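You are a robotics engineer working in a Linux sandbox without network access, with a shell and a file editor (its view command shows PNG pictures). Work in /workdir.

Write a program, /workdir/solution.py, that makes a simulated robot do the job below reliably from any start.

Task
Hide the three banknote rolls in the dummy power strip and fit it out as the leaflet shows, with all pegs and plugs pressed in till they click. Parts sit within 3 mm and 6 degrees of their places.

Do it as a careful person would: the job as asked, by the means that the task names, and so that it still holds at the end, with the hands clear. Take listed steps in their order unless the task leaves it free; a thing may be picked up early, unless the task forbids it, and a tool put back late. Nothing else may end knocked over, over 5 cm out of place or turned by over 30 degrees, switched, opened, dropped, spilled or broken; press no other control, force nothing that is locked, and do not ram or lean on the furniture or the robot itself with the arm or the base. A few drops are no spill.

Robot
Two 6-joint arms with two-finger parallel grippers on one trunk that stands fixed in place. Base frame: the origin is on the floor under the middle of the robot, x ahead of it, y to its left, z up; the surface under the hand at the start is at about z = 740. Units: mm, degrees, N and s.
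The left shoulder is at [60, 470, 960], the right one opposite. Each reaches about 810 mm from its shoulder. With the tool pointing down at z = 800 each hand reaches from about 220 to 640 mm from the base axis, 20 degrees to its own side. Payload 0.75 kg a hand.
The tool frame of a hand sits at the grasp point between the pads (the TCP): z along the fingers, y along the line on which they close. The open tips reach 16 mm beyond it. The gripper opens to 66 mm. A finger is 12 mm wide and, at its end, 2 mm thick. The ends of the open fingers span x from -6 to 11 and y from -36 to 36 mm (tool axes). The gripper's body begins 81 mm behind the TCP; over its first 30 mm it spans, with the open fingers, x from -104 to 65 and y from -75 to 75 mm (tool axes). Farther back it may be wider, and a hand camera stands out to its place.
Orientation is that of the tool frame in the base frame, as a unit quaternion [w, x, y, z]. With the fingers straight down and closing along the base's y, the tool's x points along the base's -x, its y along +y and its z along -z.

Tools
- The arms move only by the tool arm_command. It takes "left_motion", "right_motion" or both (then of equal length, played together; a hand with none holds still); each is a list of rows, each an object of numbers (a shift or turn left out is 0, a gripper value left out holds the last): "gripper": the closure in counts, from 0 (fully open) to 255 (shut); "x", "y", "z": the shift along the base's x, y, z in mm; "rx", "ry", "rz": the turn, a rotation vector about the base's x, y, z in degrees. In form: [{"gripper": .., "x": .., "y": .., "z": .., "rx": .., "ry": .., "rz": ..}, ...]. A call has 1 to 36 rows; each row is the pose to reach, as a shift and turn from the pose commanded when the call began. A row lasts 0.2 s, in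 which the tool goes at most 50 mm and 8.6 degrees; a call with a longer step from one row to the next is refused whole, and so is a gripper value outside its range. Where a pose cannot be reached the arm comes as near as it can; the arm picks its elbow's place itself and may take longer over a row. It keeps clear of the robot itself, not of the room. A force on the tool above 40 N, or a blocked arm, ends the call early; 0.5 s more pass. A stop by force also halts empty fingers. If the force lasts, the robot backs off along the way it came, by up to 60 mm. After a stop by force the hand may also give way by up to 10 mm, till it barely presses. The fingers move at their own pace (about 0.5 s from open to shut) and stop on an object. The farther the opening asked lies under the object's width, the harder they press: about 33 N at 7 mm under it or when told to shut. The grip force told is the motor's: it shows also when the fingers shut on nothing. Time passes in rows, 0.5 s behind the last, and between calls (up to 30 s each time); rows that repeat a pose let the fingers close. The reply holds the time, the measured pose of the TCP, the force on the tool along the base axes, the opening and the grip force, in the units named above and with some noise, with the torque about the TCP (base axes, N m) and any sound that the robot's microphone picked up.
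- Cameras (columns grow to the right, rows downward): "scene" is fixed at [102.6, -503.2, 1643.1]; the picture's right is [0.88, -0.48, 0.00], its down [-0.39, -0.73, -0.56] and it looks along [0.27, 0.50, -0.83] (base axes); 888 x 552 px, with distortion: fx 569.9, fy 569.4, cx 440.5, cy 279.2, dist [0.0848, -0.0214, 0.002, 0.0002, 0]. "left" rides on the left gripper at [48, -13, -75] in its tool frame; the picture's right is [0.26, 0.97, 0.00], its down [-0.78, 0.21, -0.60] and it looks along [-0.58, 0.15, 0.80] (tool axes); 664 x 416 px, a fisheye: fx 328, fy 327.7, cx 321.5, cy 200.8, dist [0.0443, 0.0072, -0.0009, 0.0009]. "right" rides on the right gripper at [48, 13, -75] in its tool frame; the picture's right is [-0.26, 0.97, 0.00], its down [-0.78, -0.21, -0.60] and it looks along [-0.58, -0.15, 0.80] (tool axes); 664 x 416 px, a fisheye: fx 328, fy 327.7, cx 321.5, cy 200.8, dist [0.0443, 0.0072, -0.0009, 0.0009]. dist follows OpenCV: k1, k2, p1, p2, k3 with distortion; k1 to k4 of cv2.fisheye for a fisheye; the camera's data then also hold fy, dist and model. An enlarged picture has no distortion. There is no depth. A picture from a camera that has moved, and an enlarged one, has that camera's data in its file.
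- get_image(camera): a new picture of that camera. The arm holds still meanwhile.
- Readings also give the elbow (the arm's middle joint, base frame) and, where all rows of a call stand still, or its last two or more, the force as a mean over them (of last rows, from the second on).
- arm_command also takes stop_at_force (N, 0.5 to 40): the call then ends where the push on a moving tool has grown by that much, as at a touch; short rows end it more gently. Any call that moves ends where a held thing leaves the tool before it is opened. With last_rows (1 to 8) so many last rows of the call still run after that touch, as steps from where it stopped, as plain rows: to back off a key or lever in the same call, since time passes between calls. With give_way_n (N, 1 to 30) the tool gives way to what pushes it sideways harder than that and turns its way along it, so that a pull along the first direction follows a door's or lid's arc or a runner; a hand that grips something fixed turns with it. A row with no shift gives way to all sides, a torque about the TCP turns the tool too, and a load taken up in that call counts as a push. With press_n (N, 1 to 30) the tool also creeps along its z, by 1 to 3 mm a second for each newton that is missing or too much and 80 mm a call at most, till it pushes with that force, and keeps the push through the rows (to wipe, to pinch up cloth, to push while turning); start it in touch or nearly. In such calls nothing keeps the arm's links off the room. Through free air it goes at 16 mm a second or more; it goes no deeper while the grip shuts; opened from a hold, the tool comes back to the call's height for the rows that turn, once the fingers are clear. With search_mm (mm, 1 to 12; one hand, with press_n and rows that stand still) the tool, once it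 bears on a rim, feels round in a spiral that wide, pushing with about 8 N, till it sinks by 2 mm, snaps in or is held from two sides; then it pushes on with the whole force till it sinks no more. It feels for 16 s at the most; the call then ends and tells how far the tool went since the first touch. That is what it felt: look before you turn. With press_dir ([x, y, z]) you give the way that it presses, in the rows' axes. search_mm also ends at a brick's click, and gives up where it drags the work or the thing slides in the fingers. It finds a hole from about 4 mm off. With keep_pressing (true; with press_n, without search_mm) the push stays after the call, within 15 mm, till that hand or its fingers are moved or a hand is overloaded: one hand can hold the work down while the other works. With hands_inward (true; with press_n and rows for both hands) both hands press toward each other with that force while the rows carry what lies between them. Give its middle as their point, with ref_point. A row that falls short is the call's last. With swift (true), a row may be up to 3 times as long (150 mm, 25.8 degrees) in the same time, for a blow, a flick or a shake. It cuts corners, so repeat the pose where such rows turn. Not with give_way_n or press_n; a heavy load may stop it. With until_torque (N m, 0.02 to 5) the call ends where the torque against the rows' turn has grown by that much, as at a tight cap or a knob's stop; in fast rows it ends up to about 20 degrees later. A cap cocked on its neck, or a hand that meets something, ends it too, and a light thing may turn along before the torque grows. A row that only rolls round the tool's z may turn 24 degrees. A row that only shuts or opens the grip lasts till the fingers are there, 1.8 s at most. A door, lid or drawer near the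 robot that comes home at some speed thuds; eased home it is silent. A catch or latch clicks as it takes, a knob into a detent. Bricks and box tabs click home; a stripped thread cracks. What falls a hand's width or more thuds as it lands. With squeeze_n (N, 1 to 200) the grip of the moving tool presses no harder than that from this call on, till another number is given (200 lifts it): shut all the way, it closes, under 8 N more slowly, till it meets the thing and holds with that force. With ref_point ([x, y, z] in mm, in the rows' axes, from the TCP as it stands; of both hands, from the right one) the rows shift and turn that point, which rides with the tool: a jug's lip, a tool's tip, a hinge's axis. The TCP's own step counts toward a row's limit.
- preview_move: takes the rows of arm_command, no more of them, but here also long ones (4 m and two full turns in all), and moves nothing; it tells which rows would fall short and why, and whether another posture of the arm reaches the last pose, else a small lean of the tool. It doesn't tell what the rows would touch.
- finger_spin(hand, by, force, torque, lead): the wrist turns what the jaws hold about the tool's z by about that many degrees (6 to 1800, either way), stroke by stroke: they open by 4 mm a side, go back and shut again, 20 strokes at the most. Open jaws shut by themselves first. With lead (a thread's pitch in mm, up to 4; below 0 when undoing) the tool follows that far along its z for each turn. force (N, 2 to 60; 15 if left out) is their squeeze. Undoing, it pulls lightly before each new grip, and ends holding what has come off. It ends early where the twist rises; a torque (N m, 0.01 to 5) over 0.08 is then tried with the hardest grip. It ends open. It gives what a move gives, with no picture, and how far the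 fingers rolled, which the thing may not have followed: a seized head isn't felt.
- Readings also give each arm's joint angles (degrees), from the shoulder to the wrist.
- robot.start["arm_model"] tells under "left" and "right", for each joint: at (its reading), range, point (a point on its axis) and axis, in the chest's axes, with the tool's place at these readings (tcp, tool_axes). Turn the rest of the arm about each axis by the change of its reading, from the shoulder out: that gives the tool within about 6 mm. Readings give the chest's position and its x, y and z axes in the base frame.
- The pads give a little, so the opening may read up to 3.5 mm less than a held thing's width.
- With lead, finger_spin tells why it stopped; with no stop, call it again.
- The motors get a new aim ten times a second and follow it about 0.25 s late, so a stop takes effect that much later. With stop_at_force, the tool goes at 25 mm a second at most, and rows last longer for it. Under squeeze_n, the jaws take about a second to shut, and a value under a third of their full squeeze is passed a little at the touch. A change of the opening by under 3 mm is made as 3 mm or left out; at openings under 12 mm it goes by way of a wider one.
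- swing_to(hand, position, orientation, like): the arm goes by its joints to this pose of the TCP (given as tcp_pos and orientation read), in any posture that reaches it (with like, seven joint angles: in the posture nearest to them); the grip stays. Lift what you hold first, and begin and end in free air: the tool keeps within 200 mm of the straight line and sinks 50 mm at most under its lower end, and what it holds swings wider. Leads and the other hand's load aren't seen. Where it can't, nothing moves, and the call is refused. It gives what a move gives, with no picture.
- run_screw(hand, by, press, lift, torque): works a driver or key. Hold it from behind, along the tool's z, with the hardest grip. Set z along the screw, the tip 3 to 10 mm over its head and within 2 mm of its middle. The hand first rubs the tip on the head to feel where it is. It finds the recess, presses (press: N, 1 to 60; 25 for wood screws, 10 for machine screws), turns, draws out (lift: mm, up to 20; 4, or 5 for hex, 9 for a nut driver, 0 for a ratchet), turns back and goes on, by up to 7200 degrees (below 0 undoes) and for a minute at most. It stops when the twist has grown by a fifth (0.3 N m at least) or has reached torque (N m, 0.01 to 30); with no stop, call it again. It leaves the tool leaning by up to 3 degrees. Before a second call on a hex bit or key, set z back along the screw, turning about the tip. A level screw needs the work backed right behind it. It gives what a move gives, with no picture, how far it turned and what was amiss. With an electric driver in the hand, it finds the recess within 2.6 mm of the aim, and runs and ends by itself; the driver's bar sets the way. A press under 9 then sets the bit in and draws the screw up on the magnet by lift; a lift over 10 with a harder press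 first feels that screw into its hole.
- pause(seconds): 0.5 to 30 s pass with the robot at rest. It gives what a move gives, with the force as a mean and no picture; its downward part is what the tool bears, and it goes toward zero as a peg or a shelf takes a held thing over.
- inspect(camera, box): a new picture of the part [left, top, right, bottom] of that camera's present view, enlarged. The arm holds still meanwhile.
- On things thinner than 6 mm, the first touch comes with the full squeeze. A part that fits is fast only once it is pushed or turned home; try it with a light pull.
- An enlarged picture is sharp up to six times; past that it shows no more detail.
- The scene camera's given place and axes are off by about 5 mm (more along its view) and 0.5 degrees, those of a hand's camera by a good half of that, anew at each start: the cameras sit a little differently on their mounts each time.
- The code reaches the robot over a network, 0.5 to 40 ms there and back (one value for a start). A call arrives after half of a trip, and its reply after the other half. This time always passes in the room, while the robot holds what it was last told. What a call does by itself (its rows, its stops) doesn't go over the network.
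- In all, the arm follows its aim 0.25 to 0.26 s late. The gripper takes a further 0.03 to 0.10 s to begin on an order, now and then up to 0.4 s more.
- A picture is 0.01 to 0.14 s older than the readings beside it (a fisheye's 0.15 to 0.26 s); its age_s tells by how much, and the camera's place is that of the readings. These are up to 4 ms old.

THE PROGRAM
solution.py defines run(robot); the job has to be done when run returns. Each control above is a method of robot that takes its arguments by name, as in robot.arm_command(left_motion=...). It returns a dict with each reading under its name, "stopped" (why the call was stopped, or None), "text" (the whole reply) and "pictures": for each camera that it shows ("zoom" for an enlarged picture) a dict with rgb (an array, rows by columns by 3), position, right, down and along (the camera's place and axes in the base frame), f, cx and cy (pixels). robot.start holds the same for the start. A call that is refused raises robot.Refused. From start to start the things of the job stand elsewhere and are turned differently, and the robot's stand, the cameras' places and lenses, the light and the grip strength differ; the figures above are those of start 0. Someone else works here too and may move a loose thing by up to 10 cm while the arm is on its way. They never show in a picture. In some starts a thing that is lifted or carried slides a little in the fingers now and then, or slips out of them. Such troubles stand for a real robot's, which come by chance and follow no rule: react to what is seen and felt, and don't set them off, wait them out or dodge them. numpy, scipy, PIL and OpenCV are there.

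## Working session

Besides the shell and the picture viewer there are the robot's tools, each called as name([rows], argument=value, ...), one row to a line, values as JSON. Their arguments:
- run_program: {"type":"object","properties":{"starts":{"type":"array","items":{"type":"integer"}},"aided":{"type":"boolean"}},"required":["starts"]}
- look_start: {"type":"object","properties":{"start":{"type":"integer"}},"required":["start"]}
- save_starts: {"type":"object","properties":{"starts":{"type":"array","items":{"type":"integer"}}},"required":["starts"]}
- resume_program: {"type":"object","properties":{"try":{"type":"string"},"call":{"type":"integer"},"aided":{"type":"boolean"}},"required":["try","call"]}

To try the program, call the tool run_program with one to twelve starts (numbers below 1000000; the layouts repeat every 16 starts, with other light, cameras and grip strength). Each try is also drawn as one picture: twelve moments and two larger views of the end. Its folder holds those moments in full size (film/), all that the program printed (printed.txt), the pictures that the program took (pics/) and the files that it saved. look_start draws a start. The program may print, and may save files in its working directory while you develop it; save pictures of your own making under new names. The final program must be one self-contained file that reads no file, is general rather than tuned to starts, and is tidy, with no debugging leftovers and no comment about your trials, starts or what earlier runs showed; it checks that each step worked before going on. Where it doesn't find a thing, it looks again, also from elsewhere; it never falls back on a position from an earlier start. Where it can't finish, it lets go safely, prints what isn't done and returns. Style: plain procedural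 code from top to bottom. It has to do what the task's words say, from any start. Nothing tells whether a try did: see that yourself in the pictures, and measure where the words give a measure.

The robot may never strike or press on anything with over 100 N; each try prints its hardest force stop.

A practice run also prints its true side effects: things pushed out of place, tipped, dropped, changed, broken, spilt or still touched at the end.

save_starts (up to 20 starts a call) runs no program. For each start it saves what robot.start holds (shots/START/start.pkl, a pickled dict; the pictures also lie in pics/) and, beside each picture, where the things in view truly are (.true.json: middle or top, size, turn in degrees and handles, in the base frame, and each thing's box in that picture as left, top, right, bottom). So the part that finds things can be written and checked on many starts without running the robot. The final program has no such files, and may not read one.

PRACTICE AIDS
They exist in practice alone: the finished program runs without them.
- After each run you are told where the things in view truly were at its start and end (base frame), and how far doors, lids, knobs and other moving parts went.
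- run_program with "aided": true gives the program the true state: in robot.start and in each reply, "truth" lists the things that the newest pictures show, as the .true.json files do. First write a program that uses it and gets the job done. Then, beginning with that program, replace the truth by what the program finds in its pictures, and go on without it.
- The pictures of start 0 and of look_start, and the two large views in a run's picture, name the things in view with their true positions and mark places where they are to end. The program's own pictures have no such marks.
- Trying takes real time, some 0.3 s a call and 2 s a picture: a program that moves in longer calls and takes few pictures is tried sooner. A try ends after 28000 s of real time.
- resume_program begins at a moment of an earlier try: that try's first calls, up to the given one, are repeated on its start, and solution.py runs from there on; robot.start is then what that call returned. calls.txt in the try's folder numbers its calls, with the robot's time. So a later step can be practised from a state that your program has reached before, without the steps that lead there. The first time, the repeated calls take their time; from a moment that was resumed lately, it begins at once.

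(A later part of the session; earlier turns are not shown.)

```bash
cd /workdir && cat src/d_kinematics.py src/e_arms.py src/f_look.py
```

```text
# ---------------------------------------------------------------- arm kinematics

HANDS = ('left', 'right')
SIDE = {'left': 1, 'right': -1}
ARM = {}
DOWNWARD = frame(np.diag([-1.0, 1, -1]))


def learn_links(hand, reading):
    model = reading['arm_model'][hand]
    points, angles = np.array(model['point']), model['at']
    upper = points[3] - points[1]
    ARM[hand] = {'shoulder': points[1] + np.round(reading['chest position']),
                 'upper': length(upper), 'fore': length(points[5] - points[3]),
                 'tool': length(model['tcp'] - points[5]),
                 'crook': np.degrees(np.arctan2(np.hypot(*upper[:2]), upper[2])) - angles[1]}


def spin(axis, degrees):
    """Rotation matrices about a coordinate axis (0, 1 or 2) for an array of angles."""
    c, s = np.cos(np.radians(degrees)), np.sin(np.radians(degrees))
    i, j = (axis + 1) % 3, (axis + 2) % 3
    rot = np.zeros(np.shape(degrees) + (3, 3))
    rot[..., axis, axis], rot[..., i, i], rot[..., j, j], rot[..., j, i], rot[..., i, j] = 1, c, c, s, -s
    return rot


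def chain(hand, q):
    """Tool pose, joint axes and a point on each axis, for the joint angles q."""
    arm, side = ARM[hand], SIDE[hand]
    waist = spin(2, -side * q[0])
    elbow = arm['shoulder'] + arm['upper'] * (waist @ spin(1, q[1] + arm['crook']))[:, 2]
    fore = waist @ spin(1, q[1] + q[2] - 90)
    wrist = elbow + arm['fore'] * fore[:, 0]
    rolled = fore @ spin(0, -side * q[3])
    tool = rolled @ spin(1, q[4]) @ spin(0, -side * q[5]) @ spin(1, 90)
    axes = [-side * EZ, waist[:, 1], waist[:, 1], -side * fore[:, 0], rolled[:, 1], -side * tool[:, 2]]
    points = [arm['shoulder'], arm['shoulder'], elbow, wrist, wrist, wrist]
    return frame(tool, wrist + arm['tool'] * tool[:, 2]), np.array(axes), np.array(points)


def forward(hand, q):
    return chain(hand, q)[0]


def jacobian(hand, q, point=None):
    """Shift (mm) of the point and turn (degrees) of the tool per degree of each joint."""
    pose, axes, points = chain(hand, q)
    lever = (pose[:3, 3] if point is None else point) - points
    return np.vstack([np.radians(np.cross(axes, lever)).T, axes.T])


def backward(hand, poses):
    """Joint angles (elbow up, wrist bent downward) for an array of tool poses, and the reach to spare."""
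    arm, side = ARM[hand], SIDE[hand]
    wrist = poses[..., :3, 3] - arm['tool'] * poses[..., :3, 2] - arm['shoulder']
    level, span = np.hypot(wrist[..., 0], wrist[..., 1]), length(wrist)
    a, b = arm['upper'], arm['fore']
    bend = np.degrees(np.arccos(np.clip((span ** 2 - a * a - b * b) / (2 * a * b), -1, 1)))
    lift = np.degrees(np.arccos(np.clip((span ** 2 + a * a - b * b) / (2 * a * span), -1, 1)))
    azimuth = np.degrees(np.arctan2(wrist[..., 1], wrist[..., 0]))
    shoulder = np.degrees(np.arctan2(level, wrist[..., 2])) - lift - arm['crook']
    elbow = bend + arm['crook']
    fore = spin(2, azimuth) @ spin(1, shoulder + elbow - 90)
    rest = np.swapaxes(fore, -1, -2) @ poses[..., :3, :3] @ spin(1, -90)
    pitch = np.degrees(np.arccos(np.clip(rest[..., 0, 0], -1, 1)))
    roll_a = np.degrees(np.arctan2(rest[..., 1, 0], -rest[..., 2, 0]))
    roll_b = np.degrees(np.arctan2(rest[..., 0, 1], rest[..., 0, 2]))
    return np.stack([-side * azimuth, shoulder, elbow, -side * roll_a, pitch, -side * roll_b], -1), a + b - span


def read_pose(hand, reading):
    w, x, y, z = reading[hand + '_orientation']
    return frame(Rotation.from_quat([x, y, z, w]).as_matrix(), reading[hand + '_tcp_pos'])


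def read_joints(hand, reading):
    """The joint readings, sharpened with the finer reading of the tool's place."""
    q = np.delete(reading[hand + '_joint angles'], 2)
    weights = np.array([0.5, 0.5, 0.5, 1, 1, 1])
    slope = jacobian(hand, q) * weights[:, None]
    miss = step_between(forward(hand, q), read_pose(hand, reading)) * weights
    return q + np.linalg.solve(slope.T @ slope + np.eye(6), slope.T @ miss)


# ---------------------------------------------------------------- where the hands truly are
# The readings err by the stand's place, by joint offsets, by the joints' flex under gravity and by a small
# local rest. A Kalman filter learns these errors from every picture of a hand's camera.

ROBOT = {}
PLACE, OFFSETS, FLEX, LOCAL = (slice(k, k + 6) for k in range(0, 24, 6))
ERROR_MEANS = np.r_[np.zeros(12), 0, -0.3, 0.5, 1.7, 1.7, 0, np.zeros(6)]
ERROR_SIGMAS = np.r_[8, 7, 7, 0.3, 0.3, 0.5, 0.9, 0.9, 0.8, 2.3, 1.4, 2.5, 0, 0.7, 0.7, 0.8, 1, 0, 0.9, 0.9, 0.9, 0.25, 0.25, 0.25]


def levers(hand, q):
    """The lever of the hand's weight about each joint, as a share of a link's length."""
    pose, axes, points = chain(hand, q)
    return -np.cross(axes, apply(pose, (0, 0, -110)) - points)[:, 2] / 300


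def stand_pose(hand):
    return motion(np.zeros(3), ARM[hand]['error'][PLACE]) @ ROBOT['stand']


def bent(hand, q):
    error = ARM[hand]['error']
    return q + error[OFFSETS] + error[FLEX] * levers(hand, q)


def tool_pose(hand, q=None):
    """The true pose of the tool in the board's frame, for the joint readings q or else the present ones."""
    q = ARM[hand]['joints'] if q is None else q
    return nudged(stand_pose(hand) @ forward(hand, bent(hand, q)), ARM[hand]['error'][LOCAL])


def joints_for(hand, pose):
    true = backward(hand, inverse(stand_pose(hand)) @ nudged(pose, -ARM[hand]['error'][LOCAL]))[0]
    q = true
    for _ in range(3):
        q = q + true - bent(hand, q)
    return q


def carried(lever):
    """How a step about one point reads about another point, which lies the lever away from it."""
    return np.block([[np.eye(3), np.radians(np.cross(np.eye(3), lever)).T], [np.zeros((3, 3)), np.eye(3)]])


def error_slopes(hand, point):
    """The tool's step about the point per unit of each error."""
    q = ARM[hand]['joints']
    joints = jacobian(hand, bent(hand, q), apply(inverse(stand_pose(hand)), point))
    return np.hstack([carried(point), joints, joints * levers(hand, q), carried(point - tool_pose(hand)[:3, 3])])


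def add_doubt(hand, which, mm, degrees):
    ARM[hand]['doubt'][which, which] += spread(mm, degrees)


def take_readings(reply):
    ROBOT['clock'] = reply['clock']
    for hand in HANDS:
        arm, q = ARM[hand], read_joints(hand, reply)
        keep = np.ones(24)
        keep[LOCAL] = np.exp(-length(q - arm['joints']) / 40)
        arm['error'] = arm['error'] * keep
        arm['doubt'] = arm['doubt'] * np.outer(keep, keep) + np.diag((1 - keep ** 2) * ERROR_SIGMAS ** 2)
        arm['joints'], arm['width'] = q, reply[hand + '_grip_width']
        arm['wrench'] = np.r_[reply.get(hand + '_mean force', reply[hand + '_ft_force']), 1000 * np.array(reply[hand + '_moment'])]


def learn_arms(start):
    for hand in HANDS:
        learn_links(hand, start)
        q = read_joints(hand, start)
        ARM[hand].update(joints=q, aim=q + sag(hand, q), error=ERROR_MEANS, doubt=np.diag(ERROR_SIGMAS ** 2), load=None,
                         camera=inverse(forward(hand, q)) @ new_view(start['pictures'][hand])['pose'],
                         width=start[hand + '_grip_width'])


def gripper_bodies(pose, width):
    return [(PALM, pose)] + [(FINGERS[side], pose @ shift(0, side * width / 2, 0)) for side in (-1, 1)]


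def link_bodies(hand, q):
    _, axes, points = chain(hand, bent(hand, q))
    bodies = [(LENS, tool_pose(hand, q))]
    for start, end in ((points[1], points[2]), (points[2], points[3])):
        along = unit(end - start)
        bodies.append((LINK, stand_pose(hand) @ frame(np.c_[along, axes[1], np.cross(along, axes[1])], start)))
    return bodies


def robot_bodies(camera):
    """What of the robot can stand in the way of that camera."""
    bodies = [(STAND, ROBOT['stand'])]
    for hand in HANDS:
        bodies += gripper_bodies(tool_pose(hand), ARM[hand]['width'])[camera == hand:]
        bodies += link_bodies(hand, ARM[hand]['joints']) if camera != hand else []
    return bodies


# ---------------------------------------------------------------- moving the arms
# A joint stays put until its aim leads it by more than its friction, so each aim is set that much ahead.

FRICTION = np.array([0.18, 0.17, 0.38, 0.15, 0.27, 0.21])
LOAD_FRICTION = np.array([0, 0.63, 0.13, 0, 0, 0])
CREEP = np.array([0.1, 0.02, 0.15, 0.04, 0.12, 0.1])
SAG = np.array([0, -0.75, -0.3, 0, 0, 0])
ROW_KEYS = ('x', 'y', 'z', 'rx', 'ry', 'rz')


class Setback(Exception):
    """A step did not work out, so the hands back off and it is taken up anew."""


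def call(control, **arguments):
    """Use a control of the robot, take its readings and count the clicks that it heard."""
    try:
        reply = getattr(ROBOT['api'], control)(**arguments)
    except ROBOT['api'].Refused as refusal:
        raise Setback(str(refusal))
    heard = ' '.join(line for line in reply['text'].splitlines() if line.startswith('heard'))
    ROBOT['clicks'] += 'snap' in heard or 'click' in heard
    if control == 'arm_command':
        take_readings(reply)
    return reply


def sag(hand, q):
    return SAG * levers(hand, q)


def play(hand, q=None):
    """By how much each joint's aim may differ from it before it moves."""
    return FRICTION + LOAD_FRICTION * np.abs(levers(hand, ARM[hand]['joints'] if q is None else q))


def lead(hand):
    """By how much each joint's aim is ahead of it."""
    arm = ARM[hand]
    return arm['aim'] - arm['joints'] - sag(hand, arm['joints'])


def idle_lead(hand):
    return lead(hand).clip(-play(hand), play(hand))


def learn_lead(hand, before, gain):
    """After a move in free air, the joints that turned are at the end of their play and the others within it."""
    turned = ARM[hand]['joints'] - before
    surely = np.clip((np.abs(turned) - CREEP * play(hand)) / 0.3, 0, 1)
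    ARM[hand]['aim'] = ARM[hand]['aim'] + gain * (surely * np.sign(turned) * play(hand) * (1 - CREEP)
                                                  + (1 - surely) * idle_lead(hand) - lead(hand))


def closure(width):
    """The gripper's counts for an opening."""
    return int(round(np.interp(width, [0, 5.9, 18.9, 35, 50, 66], [255, 230, 180, 120, 60, 0])))


def command(poses, width=None, **options):
    """Send each hand its list of aims, given as poses in the robot's base frame. Returns why it stopped, or None."""
    for first in range(0, len(next(iter(poses.values()))), 36):
        for hand, path in poses.items():
            start = forward(hand, ARM[hand]['aim'])
            rows = [dict(zip(ROW_KEYS, step_between(start, pose).round(3).tolist())) for pose in path[first:first + 36]]
            if width is not None:
                rows[0]['gripper'] = closure(width)
            options[hand + '_motion'] = rows
        stopped = call('arm_command', **options)['stopped']
        for hand, path in poses.items():
            ARM[hand]['aim'] = ARM[hand]['joints'] if stopped else backward(hand, path[first:first + 36][-1])[0]
        if stopped and 'left the tool' in stopped:
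            raise Setback('it slipped out of the fingers')
        if stopped:
            return stopped
    return None


def follow(paths, width=None, pace=1.0):
    """Take each hand through its joint waypoints, in free air."""
    aims, before = {}, {}
    for hand, path in paths.items():
        q, ahead, aims[hand] = ARM[hand]['joints'], lead(hand).clip(-play(hand), play(hand)) / play(hand), [ARM[hand]['aim']]
        for goal in path:
            ahead = np.where(np.abs(goal - q) > 0.03, np.sign(goal - q), ahead)
            aims[hand] += [p + sag(hand, p) + ahead * play(hand, p) for p in np.linspace(q, goal, 2 + int(length(goal - q) / 8))]
            q = goal
        before[hand] = np.where((q - ARM[hand]['joints']) * ahead > 1.5, ahead, 0)
    spans = {}
    for hand, path in aims.items():
        poses = [forward(hand, aim) for aim in path]
        spans[hand] = np.cumsum([0] + [1e-6 + max(*distance(a, b) / (40, 7), np.abs(p - q).max() / 7)
                                       for a, b, p, q in zip(poses, poses[1:], path, path[1:])])
    longest = max(span[-1] for span in spans.values()) / pace
    speeds = np.minimum(1, 0.2 * np.minimum(2 * np.arange(1, 4 + int(longest + 1)), np.arange(3 + int(longest + 1), 0, -1)))
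    shares = np.r_[np.cumsum(speeds) / speeds.sum(), 1, 1]
    stopped = command({hand: [forward(hand, np.array([np.interp(share * spans[hand][-1], spans[hand], column)
                                                      for column in np.transpose(aims[hand])])) for share in shares]
                       for hand in paths}, width)
    if stopped:
        raise Setback(stopped)
    for hand in paths:
        learn_lead(hand, ARM[hand]['joints'] - before[hand], 1)


def straight(goals, **options):
    """Move each tool on a straight line to its goal."""
    steps = {hand: step_between(tool_pose(hand), goal) for hand, goal in goals.items()}
    count = 1 + int(max(length(step) for step in steps.values()) / 15)
    follow({hand: [joints_for(hand, nudged(tool_pose(hand), step * k / count)) for k in range(1, count + 1)]
            for hand, step in steps.items()}, **options)


def nudge(goals, spots, free=True):
    """Bring a spot of each tool (in its own frame) to where it is at the goal, by a pure shift of the aim.

    Small turns of the aim are not followed well, so the shift is solved from how the joints take up their play.
    """
    poses, before = {}, {hand: ARM[hand]['joints'] for hand in goals}
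    for hand, goal in goals.items():
        q, ahead, spot, slack = before[hand], lead(hand), apply(tool_pose(hand), spots[hand]), play(hand)
        wanted = apply(goal, spots[hand]) - spot
        slopes = jacobian(hand, bent(hand, q), apply(inverse(stand_pose(hand)), spot))[:3]
        turns = np.linalg.inv(jacobian(hand, ARM[hand]['aim']))[:, :3]
        wanted, offsets = wanted * min(1, 15 / (length(wanted) + 1e-6)), np.zeros((1, 3))
        for scatter in (4 + length(wanted) / 2) * 0.62 ** np.arange(12):
            offsets = np.vstack([offsets, offsets[RANDOM.integers(len(offsets), size=400)] + scatter * RANDOM.normal(size=(400, 3))])
            after = ahead + offsets @ turns.T
            moves = after - (1 - CREEP) * after.clip(-slack, slack)
            costs = length((moves @ slopes.T - wanted) * (1, 1, 0.5)) ** 2 + 0.15 * length(moves * length(slopes.T)) + 0.002 * length(offsets) ** 2 / (1 + length(wanted))
            offsets = offsets[np.argsort(costs)[:10]]
        poses[hand] = [shift(offsets[0]) @ forward(hand, ARM[hand]['aim'])] * 4
    stopped = command(poses)
    for hand in goals if free and not stopped else ():
        learn_lead(hand, before[hand], 0.6)
    return not stopped


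def misses(goals, spots):
    return np.array([apply(tool_pose(hand), spots[hand]) - apply(goal, spots[hand]) for hand, goal in goals.items()])


def settle(goals, spots, tolerance, tries=5):
    """Nudge the spots until each is within the tolerance of its goal; a miss in height counts less."""
    for _ in range(tries):
        off = [hand for hand, miss in zip(goals, misses(goals, spots)) if length(miss * (1, 1, 0.35)) > tolerance]
        if not off or not nudge({hand: goals[hand] for hand in off}, spots):
            break
    return length(misses(goals, spots) * (1, 1, 0.35)).max()


def set_width(hands, width, **options):
    command({hand: [forward(hand, ARM[hand]['aim'])] * 4 for hand in hands}, width, **options)


# ---------------------------------------------------------------- looking
# A part is a dict of its shape, its pose (None while it is lost) and the covariance of that pose.

PARTS = {}


def body(part):
    return part['shape'], part['pose']


def placed_parts(*but):
    """The parts that lie somewhere known."""
    but = but + tuple(ARM[hand]['load'] for hand in HANDS)
    return [part for part in PARTS.values() if part['pose'] is not None and not any(part is other for other in but)]


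def screens_for(*parts):
    """Everything that may hide these parts."""
    return [BOARD] + [body(other) for other in PARTS.values()
                      if other['pose'] is not None and not any(other is part for part in parts)]


def tempered(information, mm=0.15, degrees=0.1):
    """The information, limited by how true the shapes are."""
    return information @ np.linalg.inv(np.eye(6) + spread(mm, degrees) @ information)


def narrowed(covariance, information):
    return covariance @ np.linalg.inv(np.eye(6) + information @ covariance)


def place_view(hand, view):
    view.update(pose=tool_pose(hand) @ ARM[hand]['camera'], screens=robot_bodies(hand), camera=hand)
    if ARM[hand]['load'] is not None:
        ARM[hand]['load']['pose'] = tool_pose(hand) @ ARM[hand]['grip']
    return view


def holders(part):
    return [hand for hand in HANDS if ARM[hand]['load'] is part]


def hand_view(hand):
    return place_view(hand, new_view(call('get_image', camera=hand)['pictures'][hand]))


def hand_doubt(hand, point):
    slopes = error_slopes(hand, point)
    return slopes @ ARM[hand]['doubt'] @ slopes.T


def correct_hand(hand, pivot, step, information, covariance):
    """Take the hand's share of a fitted step; the covariance is that of the hand and the fitted bodies together."""
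    arm = ARM[hand]
    gain = arm['doubt'] @ error_slopes(hand, pivot).T
    weights = np.linalg.solve(covariance + 1e-9 * np.eye(6), step)
    pose = inverse(motion(pivot, hand_doubt(hand, pivot) @ weights)) @ tool_pose(hand)
    arm['error'] = arm['error'] - gain @ weights
    arm['error'][LOCAL] += step_between(tool_pose(hand), pose)
    arm['doubt'] = arm['doubt'] - gain @ information @ np.linalg.inv(np.eye(6) + covariance @ information) @ gain.T


def take_bearings(hand, view, *but):
    """Correct the hand's pose by the board and the seated parts in the view. Returns the share that matched."""
    known = [part for part in placed_parts(*but) if part['seated']]
    bodies, pivot, best = [BOARD] + [body(part) for part in known], tool_pose(hand)[:3, 3], None
    for mm, degrees in ((0, 0), (4, 1)):
        covariance = hand_doubt(hand, pivot) + spread(mm, degrees)
        step, information, count, share = fit([view], bodies, screens_for(*known)[1:], pivot, covariance)
        if best is None or share > best[0] + 0.15:
            best = share, step, information, covariance, mm, degrees
        if share > 0.55 or count < 60:
            break
    share, step, information, covariance, mm, degrees = best
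    if share > 0.35 and count > 25:
        add_doubt(hand, LOCAL, mm, degrees)
        correct_hand(hand, pivot, step, tempered(information), covariance)
        place_view(hand, view)
    return share


def look(hand, *but):
    view = hand_view(hand)
    take_bearings(hand, view, *but)
    view['doubt'] = hand_doubt(hand, apply(view['pose'], (0, 0, 150)))
    return view


def observe(part, view):
    """Sharpen the pose of a lying part, and of the hand whose view it is."""
    hand, pivot = view['camera'], part['pose'][:3, 3]
    doubt = part['doubt'] + spread(0.3, 0.3, 0.1, 0.1, 0.1, 0.5)
    covariance = doubt + hand_doubt(hand, pivot)
    step, information, _, _ = fit([view], [body(part)], screens_for(part), pivot, covariance)
    seen, information = inverse(view['pose']) @ nudged(part['pose'], step), tempered(information, 0.2, 0.3)
    correct_hand(hand, pivot, step, information, covariance)
    part['pose'] = place_view(hand, view)['pose'] @ seen
    part['doubt'] = doubt - doubt @ information @ np.linalg.inv(np.eye(6) + covariance @ information) @ doubt


def calibrate_camera(hand, views):
    """Find how the camera sits on the hand from pictures of its open fingers, and the rays along which it sees past them."""
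    arm = ARM[hand]
    views = [dict(view, pose=arm['camera'], screens=[]) for view in views]
    pivot = arm['camera'][:3, 3]
    step, _, _, share = fit(views, [(finger_lines(arm['width']), frame())], [], pivot, spread(2.5, 0.3))
    if share > 0.4:
        arm['camera'] = inverse(motion(pivot, step)) @ arm['camera']
    rays = unit(RANDOM.normal(size=(2500, 3)))
    ends = apply(arm['camera'], 250 * rays[:, None] + 15 * grid((-1, 1), (-1, 1), [0])).reshape(-1, 3)
    clear = in_picture(views[0], ends) & ~hidden(ends, pivot, gripper_bodies(frame(), 66)[1:])
    arm['rays'] = rays[clear.reshape(-1, 4).all(1)]
    return share


def find_board(picture):
    """Place the robot's base frame and the leaflet in the board's frame by a picture of the scene camera."""
    view, best = new_view(picture), None
    camera, bodies = view['pose'], [BOARD, (PARTS['deck']['shape'], PARTS['deck']['homes'][0])]
    for _ in range(5):
        ROBOT['stand'] = stand = shift(-528, -50, -748)
        for covariance in (spread(60, 60, 6, 0.6, 0.6, 1.5), spread(2, 0.3)):
            view['pose'] = stand @ camera
            step, _, _, share = fit([view], bodies, [], np.zeros(3), covariance)
            ROBOT['stand'] = stand = inverse(motion(np.zeros(3), step)) @ stand
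            view['screens'] = robot_bodies('scene')
        if best is None or share > best[0]:
            best = share, stand, view['screens']
        if share > 0.65:
            break
        view['screens'] = []
    share, stand, view['screens'] = best
    view['pose'] = stand @ camera
    ROBOT['stand'] = motion(view['pose'][:3, 3], np.r_[0, 0, 0, step_between(stand, frame())[3:5], 0]) @ stand
    find_leaflet(view)
    ROBOT.pop('heights', None)
    return share > 0.5


def find_leaflet(view):
    guess, best = shift(135, 10, TABLE) @ turn(EY, 32), (0.0, None)
    for _ in range(4):
        step, _, _, share = fit([view], [(LEAFLET, guess)], [], guess[:3, 3], spread(22, 45, 1.5, 0.3, 2.5, 4))
        best = max(best, (share, nudged(guess, step)), key=lambda pair: pair[0])
        if best[0] > 0.75:
            break
    ROBOT['leaflet'] = best[1] if best[0] > 0.45 else shift(100, 10, TABLE) @ turn(EY, 28)
```

```bash
cd /workdir && cat src/g_space.py src/h_find.py
```

```text
# ---------------------------------------------------------------- free space

CELL = 2.0
MAP_CORNER = np.array([-800.0, -760.0])
MAP_SIZE = (620, 740)


def map_cells(points):
    cell = ((points[..., :2] - MAP_CORNER) / CELL).astype(np.int32)
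    return cell[..., 0].clip(0, MAP_SIZE[0] - 1), cell[..., 1].clip(0, MAP_SIZE[1] - 1)


def draw_heights(heights, bodies):
    for corners, planes in zip(*solids_of(bodies)):
        cell = np.stack(map_cells(corners), 1)
        low, high = cell.min(0), cell.max(0) + 1
        mask = cv2.fillConvexPoly(np.zeros(high - low, np.uint8), cv2.convexHull(np.ascontiguousarray((cell - low)[:, ::-1])), 1)
        x, y = (MAP_CORNER[k] + CELL * (np.arange(low[k], high[k]) + 0.5) for k in (0, 1))
        top = np.full(mask.shape, corners[:, 2].max())
        for a, b, c, d in planes[planes[:, 2] > 0.3]:
            top = np.minimum(top, -(a * x[:, None] + b * y + d) / c)
        patch = heights[low[0]:high[0], low[1]:high[1]]
        patch[:] = np.where(mask > 0, np.maximum(patch, top), patch)
    return heights


def height_map(*but):
    """The height of everything but these parts and the held ones."""
    if 'heights' not in ROBOT:
        room = [BOARD, (LEAFLET, ROBOT['leaflet']), (STAND, ROBOT['stand']), (WALL, frame())]
        ROBOT['heights'] = draw_heights(np.full(MAP_SIZE, TABLE, np.float32), room)
    bodies = [body(part) for part in placed_parts(*but)]
    return draw_heights(ROBOT['heights'].copy(), bodies) if bodies else ROBOT['heights'].copy()


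def widened(heights, mm):
    size = 2 * int(round(mm / CELL)) + 1
    return cv2.dilate(heights, cv2.getStructuringElement(cv2.MORPH_ELLIPSE, (size, size)))


def skin(shape, pitch, margin=0.0):
    """Points on the surface of a shape whose solids have eight corners each, blown up by the margin."""
    points = []
    for corners in shape['corners'][:, :8]:
        corners = (corners + margin * np.sign(corners - corners.mean(0))).reshape(2, 2, 2, 3)
        counts = [2 + int(length(np.diff(corners, axis=k)).max() / pitch) for k in range(3)]
        shares = grid(*[np.linspace(0, 1, count) for count in counts])
        weights = np.stack([1 - shares, shares], -1)[np.any(shares % 1 == 0, 1)]
        points.append(np.einsum('ni,nj,nk,ijkl->nl', weights[:, 0], weights[:, 1], weights[:, 2], corners))
    return np.vstack(points)


FINGER_SKIN = np.vstack([skin({'corners': FINGERS[1]['corners'][:1]}, 5.5), skin({'corners': FINGERS[1]['corners'][1:]}, 14, 1.5)])
PALM_SKIN = np.vstack([skin(PALM, 30, 4), skin(LENS, 24, 3)])
PALM_CORNERS = np.vstack([skin(PALM, 200, 4), skin(LENS, 200, 3)])


def gripper_points(width, rough=False):
    finger, palm = (FINGERS[1]['corners'][:, :8].reshape(-1, 3), PALM_CORNERS) if rough else (FINGER_SKIN, PALM_SKIN)
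    finger = finger + (0, width / 2, 0)
    return np.vstack([finger, finger * (1, -1, 1), palm])


def headroom(heights, poses, points):
    """For each pose, the least height of the points above the map."""
    moved = points.astype(np.float32) @ np.swapaxes(poses[..., :3, :3], -1, -2).astype(np.float32)
    moved += poses[..., None, :3, 3].astype(np.float32)
    return np.min(moved[..., 2] - heights[map_cells(moved)], -1)


def strain(hand, poses, slack=0):
    """How awkward each tool pose is for the arm; infinite where a joint passes its bounds by more than the slack."""
    q = backward(hand, inverse(stand_pose(hand)) @ poses)[0]
    margins = np.stack([q[..., 0] + 45, 95 - q[..., 0], q[..., 1] + 30, 68 - q[..., 1], 168 - q[..., 2], 165 - np.abs(q[..., 3]),
                        q[..., 4] - 14, 120 - q[..., 4], 165 - np.abs(q[..., 5]), 1.2 * (q[..., 2] - 33)], -1)
    cost = np.sum(np.square(np.clip(1 - margins / 25, 0, 1)), -1) * 0.4 + np.abs(q[..., 3]) / 600 + np.abs(q[..., 5]) / 900
    return np.where(margins.min(-1) > -slack, cost, np.inf)


def hand_points(hand):
    """Points of the gripper and of what it holds, in the tool's frame."""
    arm = ARM[hand]
    held = [] if arm['load'] is None else [apply(arm['grip'], np.vstack([arm['load']['points'], arm['load']['shape']['faces'][:, :3]]))]
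    return np.vstack([gripper_points(arm['width'])] + held)


def raised(hand, pose, height):
    """Joint angles for the pose lifted by the height, drawn in toward the shoulder where the reach ends."""
    pose = shift(0, 0, height) @ pose
    for _ in range(int(height / 6)):
        if joints_for(hand, pose)[2] > 42:
            break
        pose = shift(3 * unit((apply(stand_pose(hand), ARM[hand]['shoulder']) - pose[:3, 3]) * (1, 1, 0))) @ pose
    return joints_for(hand, pose)


def route(hand, goal):
    """Joint waypoints to the goal, as low as the things on the way allow."""
    heights, points, start = widened(height_map(), 8), hand_points(hand), tool_pose(hand)
    best = None
    for level, homeward in itertools.product((0, 45, 70, 100, 140, 190, 250), (0, 0.4)):
        path = [raised(hand, pose, max(0, level - pose[2, 3])) for pose in (start, goal)]
        path.insert(1, (1 - homeward) * np.mean(path, 0) + homeward * HOME)
        count = 3 + int(length(path[2] - path[0]) / 5)
        poses = np.array([tool_pose(hand, q) for a, b in zip(path, path[1:]) for q in np.linspace(a, b, count)])
        away = np.minimum(length(poses[:, :2, 3] - start[:2, 3]), length(poses[:, :2, 3] - goal[:2, 3]))
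        slack = np.min(headroom(heights, poses, points) - np.minimum(22, 4 + away / 2))
        if best is None or slack > best[0]:
            best = slack, level, path
        if slack > 0:
            break
    _, level, path = best
    rise, fall = ([raised(hand, pose, height) for height in np.arange(0, level - pose[2, 3], 25)] for pose in (start, goal))
    return rise[1:] + path + fall[::-1]


def travel(hand, goal, **options):
    follow({hand: route(hand, goal)}, **options)


HOME = np.array([25.0, -15, 100, 0, 85, 0])


def park(hand):
    if length(ARM[hand]['joints'] - HOME) > 5:
        travel(hand, tool_pose(hand, HOME))


def other(hand):
    return HANDS[1 - HANDS.index(hand)]


def viewpoint(hand, point, gap, direction=EZ):
    """A free pose from which the hand's camera looks at the point from about that direction, and its cost."""
    poses = np.array([shift(point) @ turn(EZ, yaw) @ turn(EY, -tilt) @ DOWNWARD for yaw in range(0, 360, 20) for tilt in range(-50, 51, 10)])
    poses = np.concatenate([poses @ shift(5, 0, -gap - more) for more in (0, 40, 90, 150)])
    cameras = poses[:, :3, :3] @ ARM[hand]['camera'][:3, 3] + poses[:, :3, 3]
    costs = strain(hand, poses) + 4 * (1 - unit(cameras - point) @ direction) + length(cameras - point) / 150
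    costs[headroom(widened(height_map(), 14), poses, gripper_points(66)) < 25] = np.inf
    return costs.min(), hand, poses[np.argmin(costs)]


# ---------------------------------------------------------------- finding the parts

FLAT = spread(2.5, 2.5, 0.4, 0.7, 0.7, 6)
LEANING = spread(3, 3, 4, 7, 7, 6)
BOARD_TINT = {}
TABLE_TOP = grid(np.arange(-290, 330, 4), np.arange(-560, 620, 4), [0])


def colour_gains(view):
    """For each pixel of the picture at half size and each colour, from -1 (surely not it) to 1 (surely it)."""
    if 'gains' not in view:
        logs = np.log(cv2.resize(view['rgb'], None, fx=0.5, fy=0.5, interpolation=cv2.INTER_AREA) + 10)
        faces = visible_faces(view, [BOARD], screens_for()[1:])
        faces = faces[faces[:, 6] == COLOURS.index('board')]
        if len(faces) > 12 or view['camera'] not in BOARD_TINT:
            BOARD_TINT[view['camera']] = np.median(sample(logs, project(view, faces[:, :3]) / 2), 0)
        red, green, blue = np.moveaxis(logs - BOARD_TINT[view['camera']], -1, 0)
        features = red - green, blue - green, (red + green + blue) / 3
        fits = np.array([-4 * np.log1p(sum(((f - m) / s) ** 2 for f, m, s in zip(features, tint, tint[3:])) / 6)
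                         - float(np.log(np.prod(tint[3:]))) for tint in TINTS.values()])
        view['gains'] = np.tanh((fits - fits.max(0) + 2) / 1.5)
    return view['gains']


def agreement(view, bodies, screens, blur, moves=np.zeros((1, 2))):
    """How well the bodies' colours and edges agree with the picture, for each move (pixels) of them.

    Returns the mean for the colours, the area seen, the mean for the edges and the length seen.
    """
    faces, edges, gains = visible_faces(view, bodies, screens), visible_edges(view, bodies, screens), colour_gains(view)
    pixels, across = edge_pixels(view, edges)
    colour = gains[(faces[:, 6].astype(int),) + cells(gains[0], (project(view, faces[:, :3]) + moves[:, None]) / 2 - 0.25)]
    area, outline = faces[:, 7].sum() + 1e-6, edges[:, 6].sum() + 1e-6
    return colour @ faces[:, 7] / area, area, on_edges(view, pixels + moves[:, None], across, blur) @ edges[:, 6] / outline, outline


def merit(colour, area, edge, outline):
    return colour * area + 12 * (edge - 0.4) * outline


def screens_before(view, point, radius, screens):
    """The solids that reach into the line of sight to the ball round the point, as one body, and the view without its own."""
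    colour_gains(view)
    edge_distances(view)
    corners, planes = solids_of(screens + view['screens'])
    eye, centres = view['pose'][:3, 3], corners.mean(1)
    share = np.clip((centres - eye) @ (point - eye) / length(point - eye) ** 2, 0, 1)
    near = length(eye + share[:, None] * (point - eye) - centres) < radius + length(corners - centres[:, None]).max(1)
    return [({'corners': corners[near], 'planes': planes[near]}, frame())], dict(view, screens=[])


def level(pose):
    """The pose laid flat at the height of the board."""
    return shift(pose[:2, 3], 0) @ turn(EZ, np.degrees(np.arctan2(pose[1, 0], pose[0, 0])))


def ground(points):
    """The height of the board or the table under the points."""
    return np.where((np.abs(points[..., 0] + 75) < 159) & (np.abs(points[..., 1]) < 419), 0.0, TABLE)


def shows(view, points):
    """Which points are in the picture, near enough and not behind the robot or the leaflet."""
    eye = view['pose'][:3, 3]
    shown = in_picture(view, points) & (length(points - eye) < 420)
    shown[shown] = ~hidden(points[shown], eye, view['screens'] + [(LEAFLET, ROBOT['leaflet'])])
    return shown


def views_of(part, point, views):
    """The few views that show the place best."""
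    around = point + 0.7 * part['radius'] * grid((-1, 0, 1), (-1, 0, 1), [0])
    worths = np.array([shows(view, around).mean() ** 2 * pixels_per_mm(view, point) for view in views])
    return [views[k] for k in np.argsort(-worths)[:3] if worths[k] > 0.25 * worths.max()]


def likely_spots(part, colour, views, raised_up):
    """Places on the ground, or on top of other things, where a colour of the part shows that nothing known explains."""
    heights, floor = height_map(part)[map_cells(TABLE_TOP)], ground(TABLE_TOP)
    spots = TABLE_TOP + np.outer(heights if raised_up else floor, EZ)
    middles = spots + apply(part['rests'][0], part['middle'])
    alike = [body(other) for other in placed_parts(part) if colour in other['shape']['faces'][:, 6] or other['name'] == 'deck']
    alike += [(BASE, frame())] * (COLOURS[colour] in ('white', 'black'))
    total, count = np.zeros((2, len(spots)), np.float32)
    for view in views:
        gains, eye = colour_gains(view), view['pose'][:3, 3]
        shown = np.nonzero(view['shown'])[0]
        pixels = cells(gains[0], project(view, middles[shown]) / 2)
        gain = gains[colour][pixels].clip(0)
        if COLOURS[colour] == 'white':
            gain *= np.where(floor[shown] < 0, 0.6, 1) * (1.3 - 0.5 * gains[COLOURS.index('grey')][pixels].clip(0))
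        some = middles[shown[gain > 0]]
        gain[gain > 0] *= ~hidden(some + 60 * unit(some - eye), eye, alike + view['screens'] + [(LEAFLET, ROBOT['leaflet'])])
        total[shown] += gain
        count[shown] += 1
    gain = (total / (count + 0.3)).reshape(len(set(TABLE_TOP[:, 0])), -1)
    size = np.sqrt(np.sum(part['shape']['faces'][part['shape']['faces'][:, 6] == colour, 7])) / 28
    blobs = cv2.GaussianBlur(gain, (0, 0), size) - 0.8 * cv2.GaussianBlur(gain, (0, 0), 3 * size)
    peaks = ((blobs == cv2.dilate(blobs, np.ones((9, 9)))) & (blobs > 0.05)).ravel()
    peaks &= (heights < 65) & ((heights > floor + 1) == raised_up) & (spots[:, 0] > ROBOT['stand'][0, 3] + 200)
    return list(zip(blobs.ravel()[peaks], spots[peaks]))


def rough_poses(part, view, spot, screens, count):
    """The resting poses near the spot that agree best with the view."""
    middle = spot + apply(part['rests'][0], part['middle'])
    offsets = grid(*[np.arange(-15, 16, 3)] * 2, [0])
    moves = project(view, middle + offsets) - project(view, middle)
    screens, view = screens_before(view, middle, part['radius'], screens)
    found = []
    for k, rest in enumerate(part['rests']):
        folds = len(part['twins']) if abs(rest[2, 2]) > 0.999 else 1
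        for yaw in np.arange(0, 360 / folds, 15):
            pose = shift(spot) @ turn(EZ, yaw) @ rest
            merits = merit(*agreement(view, [(part['shape'], pose)], screens, 2 * pixels_per_mm(view, middle), moves))
            found.append((merits.max() * (1 - 0.1 * (k > 0)), shift(offsets[np.argmax(merits)]) @ pose))
    return [pose for _, pose in sorted(found, key=lambda pair: -pair[0])[:count]]


def rating(part, pose, views, screens):
    """The merit of the pose, how much of the part is in view and the quality (up to 1) of the match."""
    faces, moves = moved_samples(pose, part['shape']['faces']), grid(*[(0, -1.2, 1.2) if len(views) > 1 else (0,)] * 2)
    sums, seen = np.zeros(4), 0
    for view in views:
        blur, eye = max(1.3, 0.8 * pixels_per_mm(view, pose[:3, 3])), view['pose'][:3, 3]
        colour, area, edge, outline = agreement(view, [(part['shape'], pose)], screens, blur, moves)
        sums += colour.max() * area, area, edge.max() * outline, outline
        sight = unit(eye - faces[:, :3])
        outer = ~hidden(faces[:, :3] + 1.5 * sight, eye, [(part['shape'], pose)])
        seen = max(seen, area / np.sum(faces[:, 7] * np.sum(sight * faces[:, 3:6], 1).clip(1e-3) * outer))
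    colour, edge = sums[0] / sums[1], sums[2] / sums[3]
    return merit(colour, sums[1], edge, sums[3]), seen, 0.4 * colour + 0.6 * (edge - 0.3) / 0.55


def best_of(part, views, guesses, screens, doubts=(FLAT, LEANING)):
    """Fit each guess and keep the best, as a dict of its pose, doubt and rating."""
    results = []
    for doubt in doubts[:2 if part['sites'] else 1]:
        for guess in guesses:
            covariance = doubt + views[0]['doubt'] / len(views)
            step = fit(views, [(part['shape'], guess)], screens, guess[:3, 3], covariance)[0]
            worth, seen, quality = rating(part, nudged(guess, step), views, screens)
            results.append({'merit': worth - 0.06 * abs(worth) * (doubt is LEANING), 'seen': seen, 'quality': quality,
                            'pose': nudged(guess, doubt @ np.linalg.solve(covariance, step)), 'guess': guess, 'doubt': doubt})
        results.sort(key=lambda result: -result['merit'])
        guesses = [result['guess'] for result in results[:3]]
    return results[0]


def certainty(result):
    return result['quality'] * min(1, result['seen'] / 0.5) if result else 0


def is_vacant(part, pose):
    """Whether no other part is known to lie there."""
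    middle = apply(pose, part['middle'])
    return all(length(apply(other['pose'], other['middle']) - middle) > min(part['radius'], other['radius'], 25) * 0.85
               for other in placed_parts(part) if other['sites'] and part['sites'])


def search(part, views):
    """Look for the part in the views. Returns the best result, which may be a poor one, or None."""
    screens, results = screens_for(part), []
    homes = [pose for pose in [part['last']] + part['homes'] if pose is not None and is_vacant(part, pose)]
    for pose in homes:
        some = views_of(part, apply(pose, part['middle']), views)
        if some and (pose is part['last'] or rating(part, pose, some, screens)[2] > 0.1):
            results.append(best_of(part, some, [pose], screens))
    some = [] if part['sites'] else views_of(part, homes[0][:3, 3], views)
    if some and not any(certainty(result) > 0.7 for result in results):
        guesses = [shift(offset) @ level(homes[0]) for offset in grid(range(-75, 76, 25), range(-100, 101, 25), [0])]
        rough = best_of(part, some[:1], guesses, screens, [spread(10, 10, 0.5, 0.3, 0.3, 3)])
        results.append(best_of(part, some, [rough['pose']], screens))
    for raised_up in (False, True) if part['sites'] else ():
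        spots = [pair for colour in part['colours'] for pair in likely_spots(part, colour, views, raised_up)]
        for _, spot in sorted(spots, key=lambda pair: -pair[0])[:4]:
            some = views_of(part, spot + 10 * EZ, views)
            if some and not any(certainty(result) > 0.85 - 0.2 * raised_up for result in results):
                results.append(best_of(part, some, rough_poses(part, some[0], spot, screens, 6), screens))
    heights, middles = height_map(part), [apply(result['pose'], part['middle']) for result in results]
    return max((result for result, middle in zip(results, middles)
                if not part['sites'] or heights[map_cells(middle)] < middle[2] and is_vacant(part, result['pose'])),
               key=certainty, default=None)


def adopt(part, result):
    """Take the result as the part's pose, in the one of its look-alike turns that is nearest to the last pose."""
    twins = list(part['twins']) + [turn(EX, 180) @ twin for twin in part['twins'] if part['name'].startswith('roll')]
    last = next(pose for pose in [part['last']] + part['homes'] + [frame()] if pose is not None)
    part['pose'] = part['last'] = max((result['pose'] @ twin for twin in twins), key=lambda pose: np.sum(pose[:3, :3] * last[:3, :3]))
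    part['doubt'] = result['doubt']


def lose(part):
    part.update(last=part['last'] if part['pose'] is None else part['pose'], pose=None, seated=False)


def clear_for(hand, pose):
    """Park the other hand unless it is far from where this one goes."""
    there = tool_pose(other(hand))[:3, 3]
    if SIDE[hand] * (pose[1, 3] - there[1]) < 380 or SIDE[hand] * (tool_pose(hand)[1, 3] - there[1]) < 380:
        park(other(hand))


def look_from(hand, pose):
    clear_for(hand, pose)
    travel(hand, pose, width=66)
    view = look(hand)
    view['shown'] = shows(view, TABLE_TOP + 10 * EZ)
    return view


def look_round(wanted, views):
    """Add the view that shows the most of the wanted places which the views have not shown well yet."""
    rows = len(set(TABLE_TOP[:, 0]))
    for view in views:
        wanted = wanted * (1 - 0.65 * cv2.erode(view['shown'].reshape(rows, -1).astype(np.uint8), np.ones((9, 9))).ravel())
    worth = np.zeros(MAP_SIZE, np.float32)
    worth[map_cells(TABLE_TOP)] = wanted * (height_map()[map_cells(TABLE_TOP)] < 65)
    worth = cv2.blur(worth, (6, 6))
    turns = np.array([turn(EZ, yaw) @ turn(EY, tilt) @ DOWNWARD for yaw in range(0, 360, 45) for tilt in (-30, -10, 10)])
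    poses = np.concatenate([shift(place) @ turns for place in grid(range(-240, 161, 80), range(-440, 441, 80), [190])])
    poses = poses[headroom(widened(height_map(), 14), poses, gripper_points(66, True)) > 30]
    gains = []
    for hand in HANDS:
        cameras = poses @ ARM[hand]['camera']
        rays = ARM[hand]['rays'] @ np.swapaxes(cameras[:, :3, :3], 1, 2)
        ranges = cameras[:, 2:3, 3] / np.maximum(-rays[..., 2], 0.1)
        hits = cameras[:, None, :3, 3] + rays * ranges[..., None]
        gains.append(np.sum(worth[map_cells(hits)] * ranges * (ranges < 400), 1) / (1 + strain(hand, poses) / 2))
    k, best = np.unravel_index(np.argmax(gains), np.shape(gains))
    views.append(look_from(HANDS[k], poses[best]))


def assign(parts, views, least):
    """Adopt the poses found for the parts, the surest first, so that no part is taken for another."""
    results = {part['name']: search(part, views) for part in parts if part['pose'] is None}
    while any(certainty(result) > least for result in results.values()):
        part = PARTS[max(results, key=lambda name: certainty(results[name]))]
        say('   found', part['name'], results[part['name']]['quality'], results[part['name']]['seen'], results[part['name']]['pose'][:3, 3])
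        adopt(part, results.pop(part['name']))
        for name, result in results.items():
            if result and not is_vacant(PARTS[name], result['pose']):
                results[name] = search(PARTS[name], views)


def look_for(parts, views, rounds):
    """Look round, with so many views in each round, until all the parts are found; first where they were last."""
    wanted = np.where((np.abs(TABLE_TOP[:, 0] + 60) < 210) & (np.abs(TABLE_TOP[:, 1]) < 450), 1, 0.25)
    if len(parts) == 1 and parts[0]['last'] is not None:
        wanted = wanted + 12 * np.exp(-(length(TABLE_TOP[:, :2] - parts[0]['last'][:2, 3]) / 110) ** 2)
    for k, count in enumerate(rounds):
        for _ in range(count):
            look_round(wanted, views)
        assign([part for part in parts if not part['sites']], views, 0.6)
        assign(parts, views, 0.65 if k + 1 < len(rounds) else 0.5)
        if all(part['pose'] is not None for part in parts):
            break


def survey():
    """Find all the parts that are neither seated nor held."""
    loose = [part for part in PARTS.values() if not part['seated'] and not holders(part)]
    for part in loose:
        lose(part)
    look_for(loose, [], (14, 4, 4))


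def locate(part):
    """Make sure of the part's pose from close by, and look for it if it has gone. Returns whether it is found."""
    views = []
    for attempt in range(4):
        if part['pose'] is None:
            look_for([part], views, (2, 2, 4, 4, 4))
        if part['pose'] is None:
            return False
        middle, axis = apply(part['pose'], part['middle']), part['pose'][:3, 2]
        slant = 0.6 * axis * (1, 1, 0) + 0.3 * attempt * unit(RANDOM.normal(size=3)) * (1, 1, 0)
        cost, hand, pose = min((viewpoint(hand, middle, 75 if part['sites'] else 150, unit(EZ - slant)) for hand in HANDS),
                               key=lambda choice: choice[0])
        if cost == np.inf:
            return True
        views.append(look_from(hand, pose))
        result = recognise(part, views[-1])
        say('   close', part['name'], result['quality'], result['seen'])
        if certainty(result) < 0.55:
            lose(part)
            result = search(part, views[-1:])
        if certainty(result) > 0.55:
            adopt(part, result)
            observe(part, views[-1])
            if length(apply(part['pose'], part['middle']) - middle) < 25:
                return True
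    return part['pose'] is not None


def recognise(part, view):
    """The best of the part's supposed pose and of the other ways in which it may rest at that place."""
    screens, guesses = screens_for(part), [part['pose']]
    result = best_of(part, [view], guesses, screens)
    if not part['sites'] or in_mouth(part) and certainty(result) > 0.65:
        return result
    middle, lowest = apply(part['pose'], part['middle']), apply(part['pose'], part['points'])[:, 2].min()
    spot = np.r_[middle[:2], ground(middle) if lowest < 4 else lowest]
    return best_of(part, [view], guesses + rough_poses(part, view, spot, screens, 6), screens)
```

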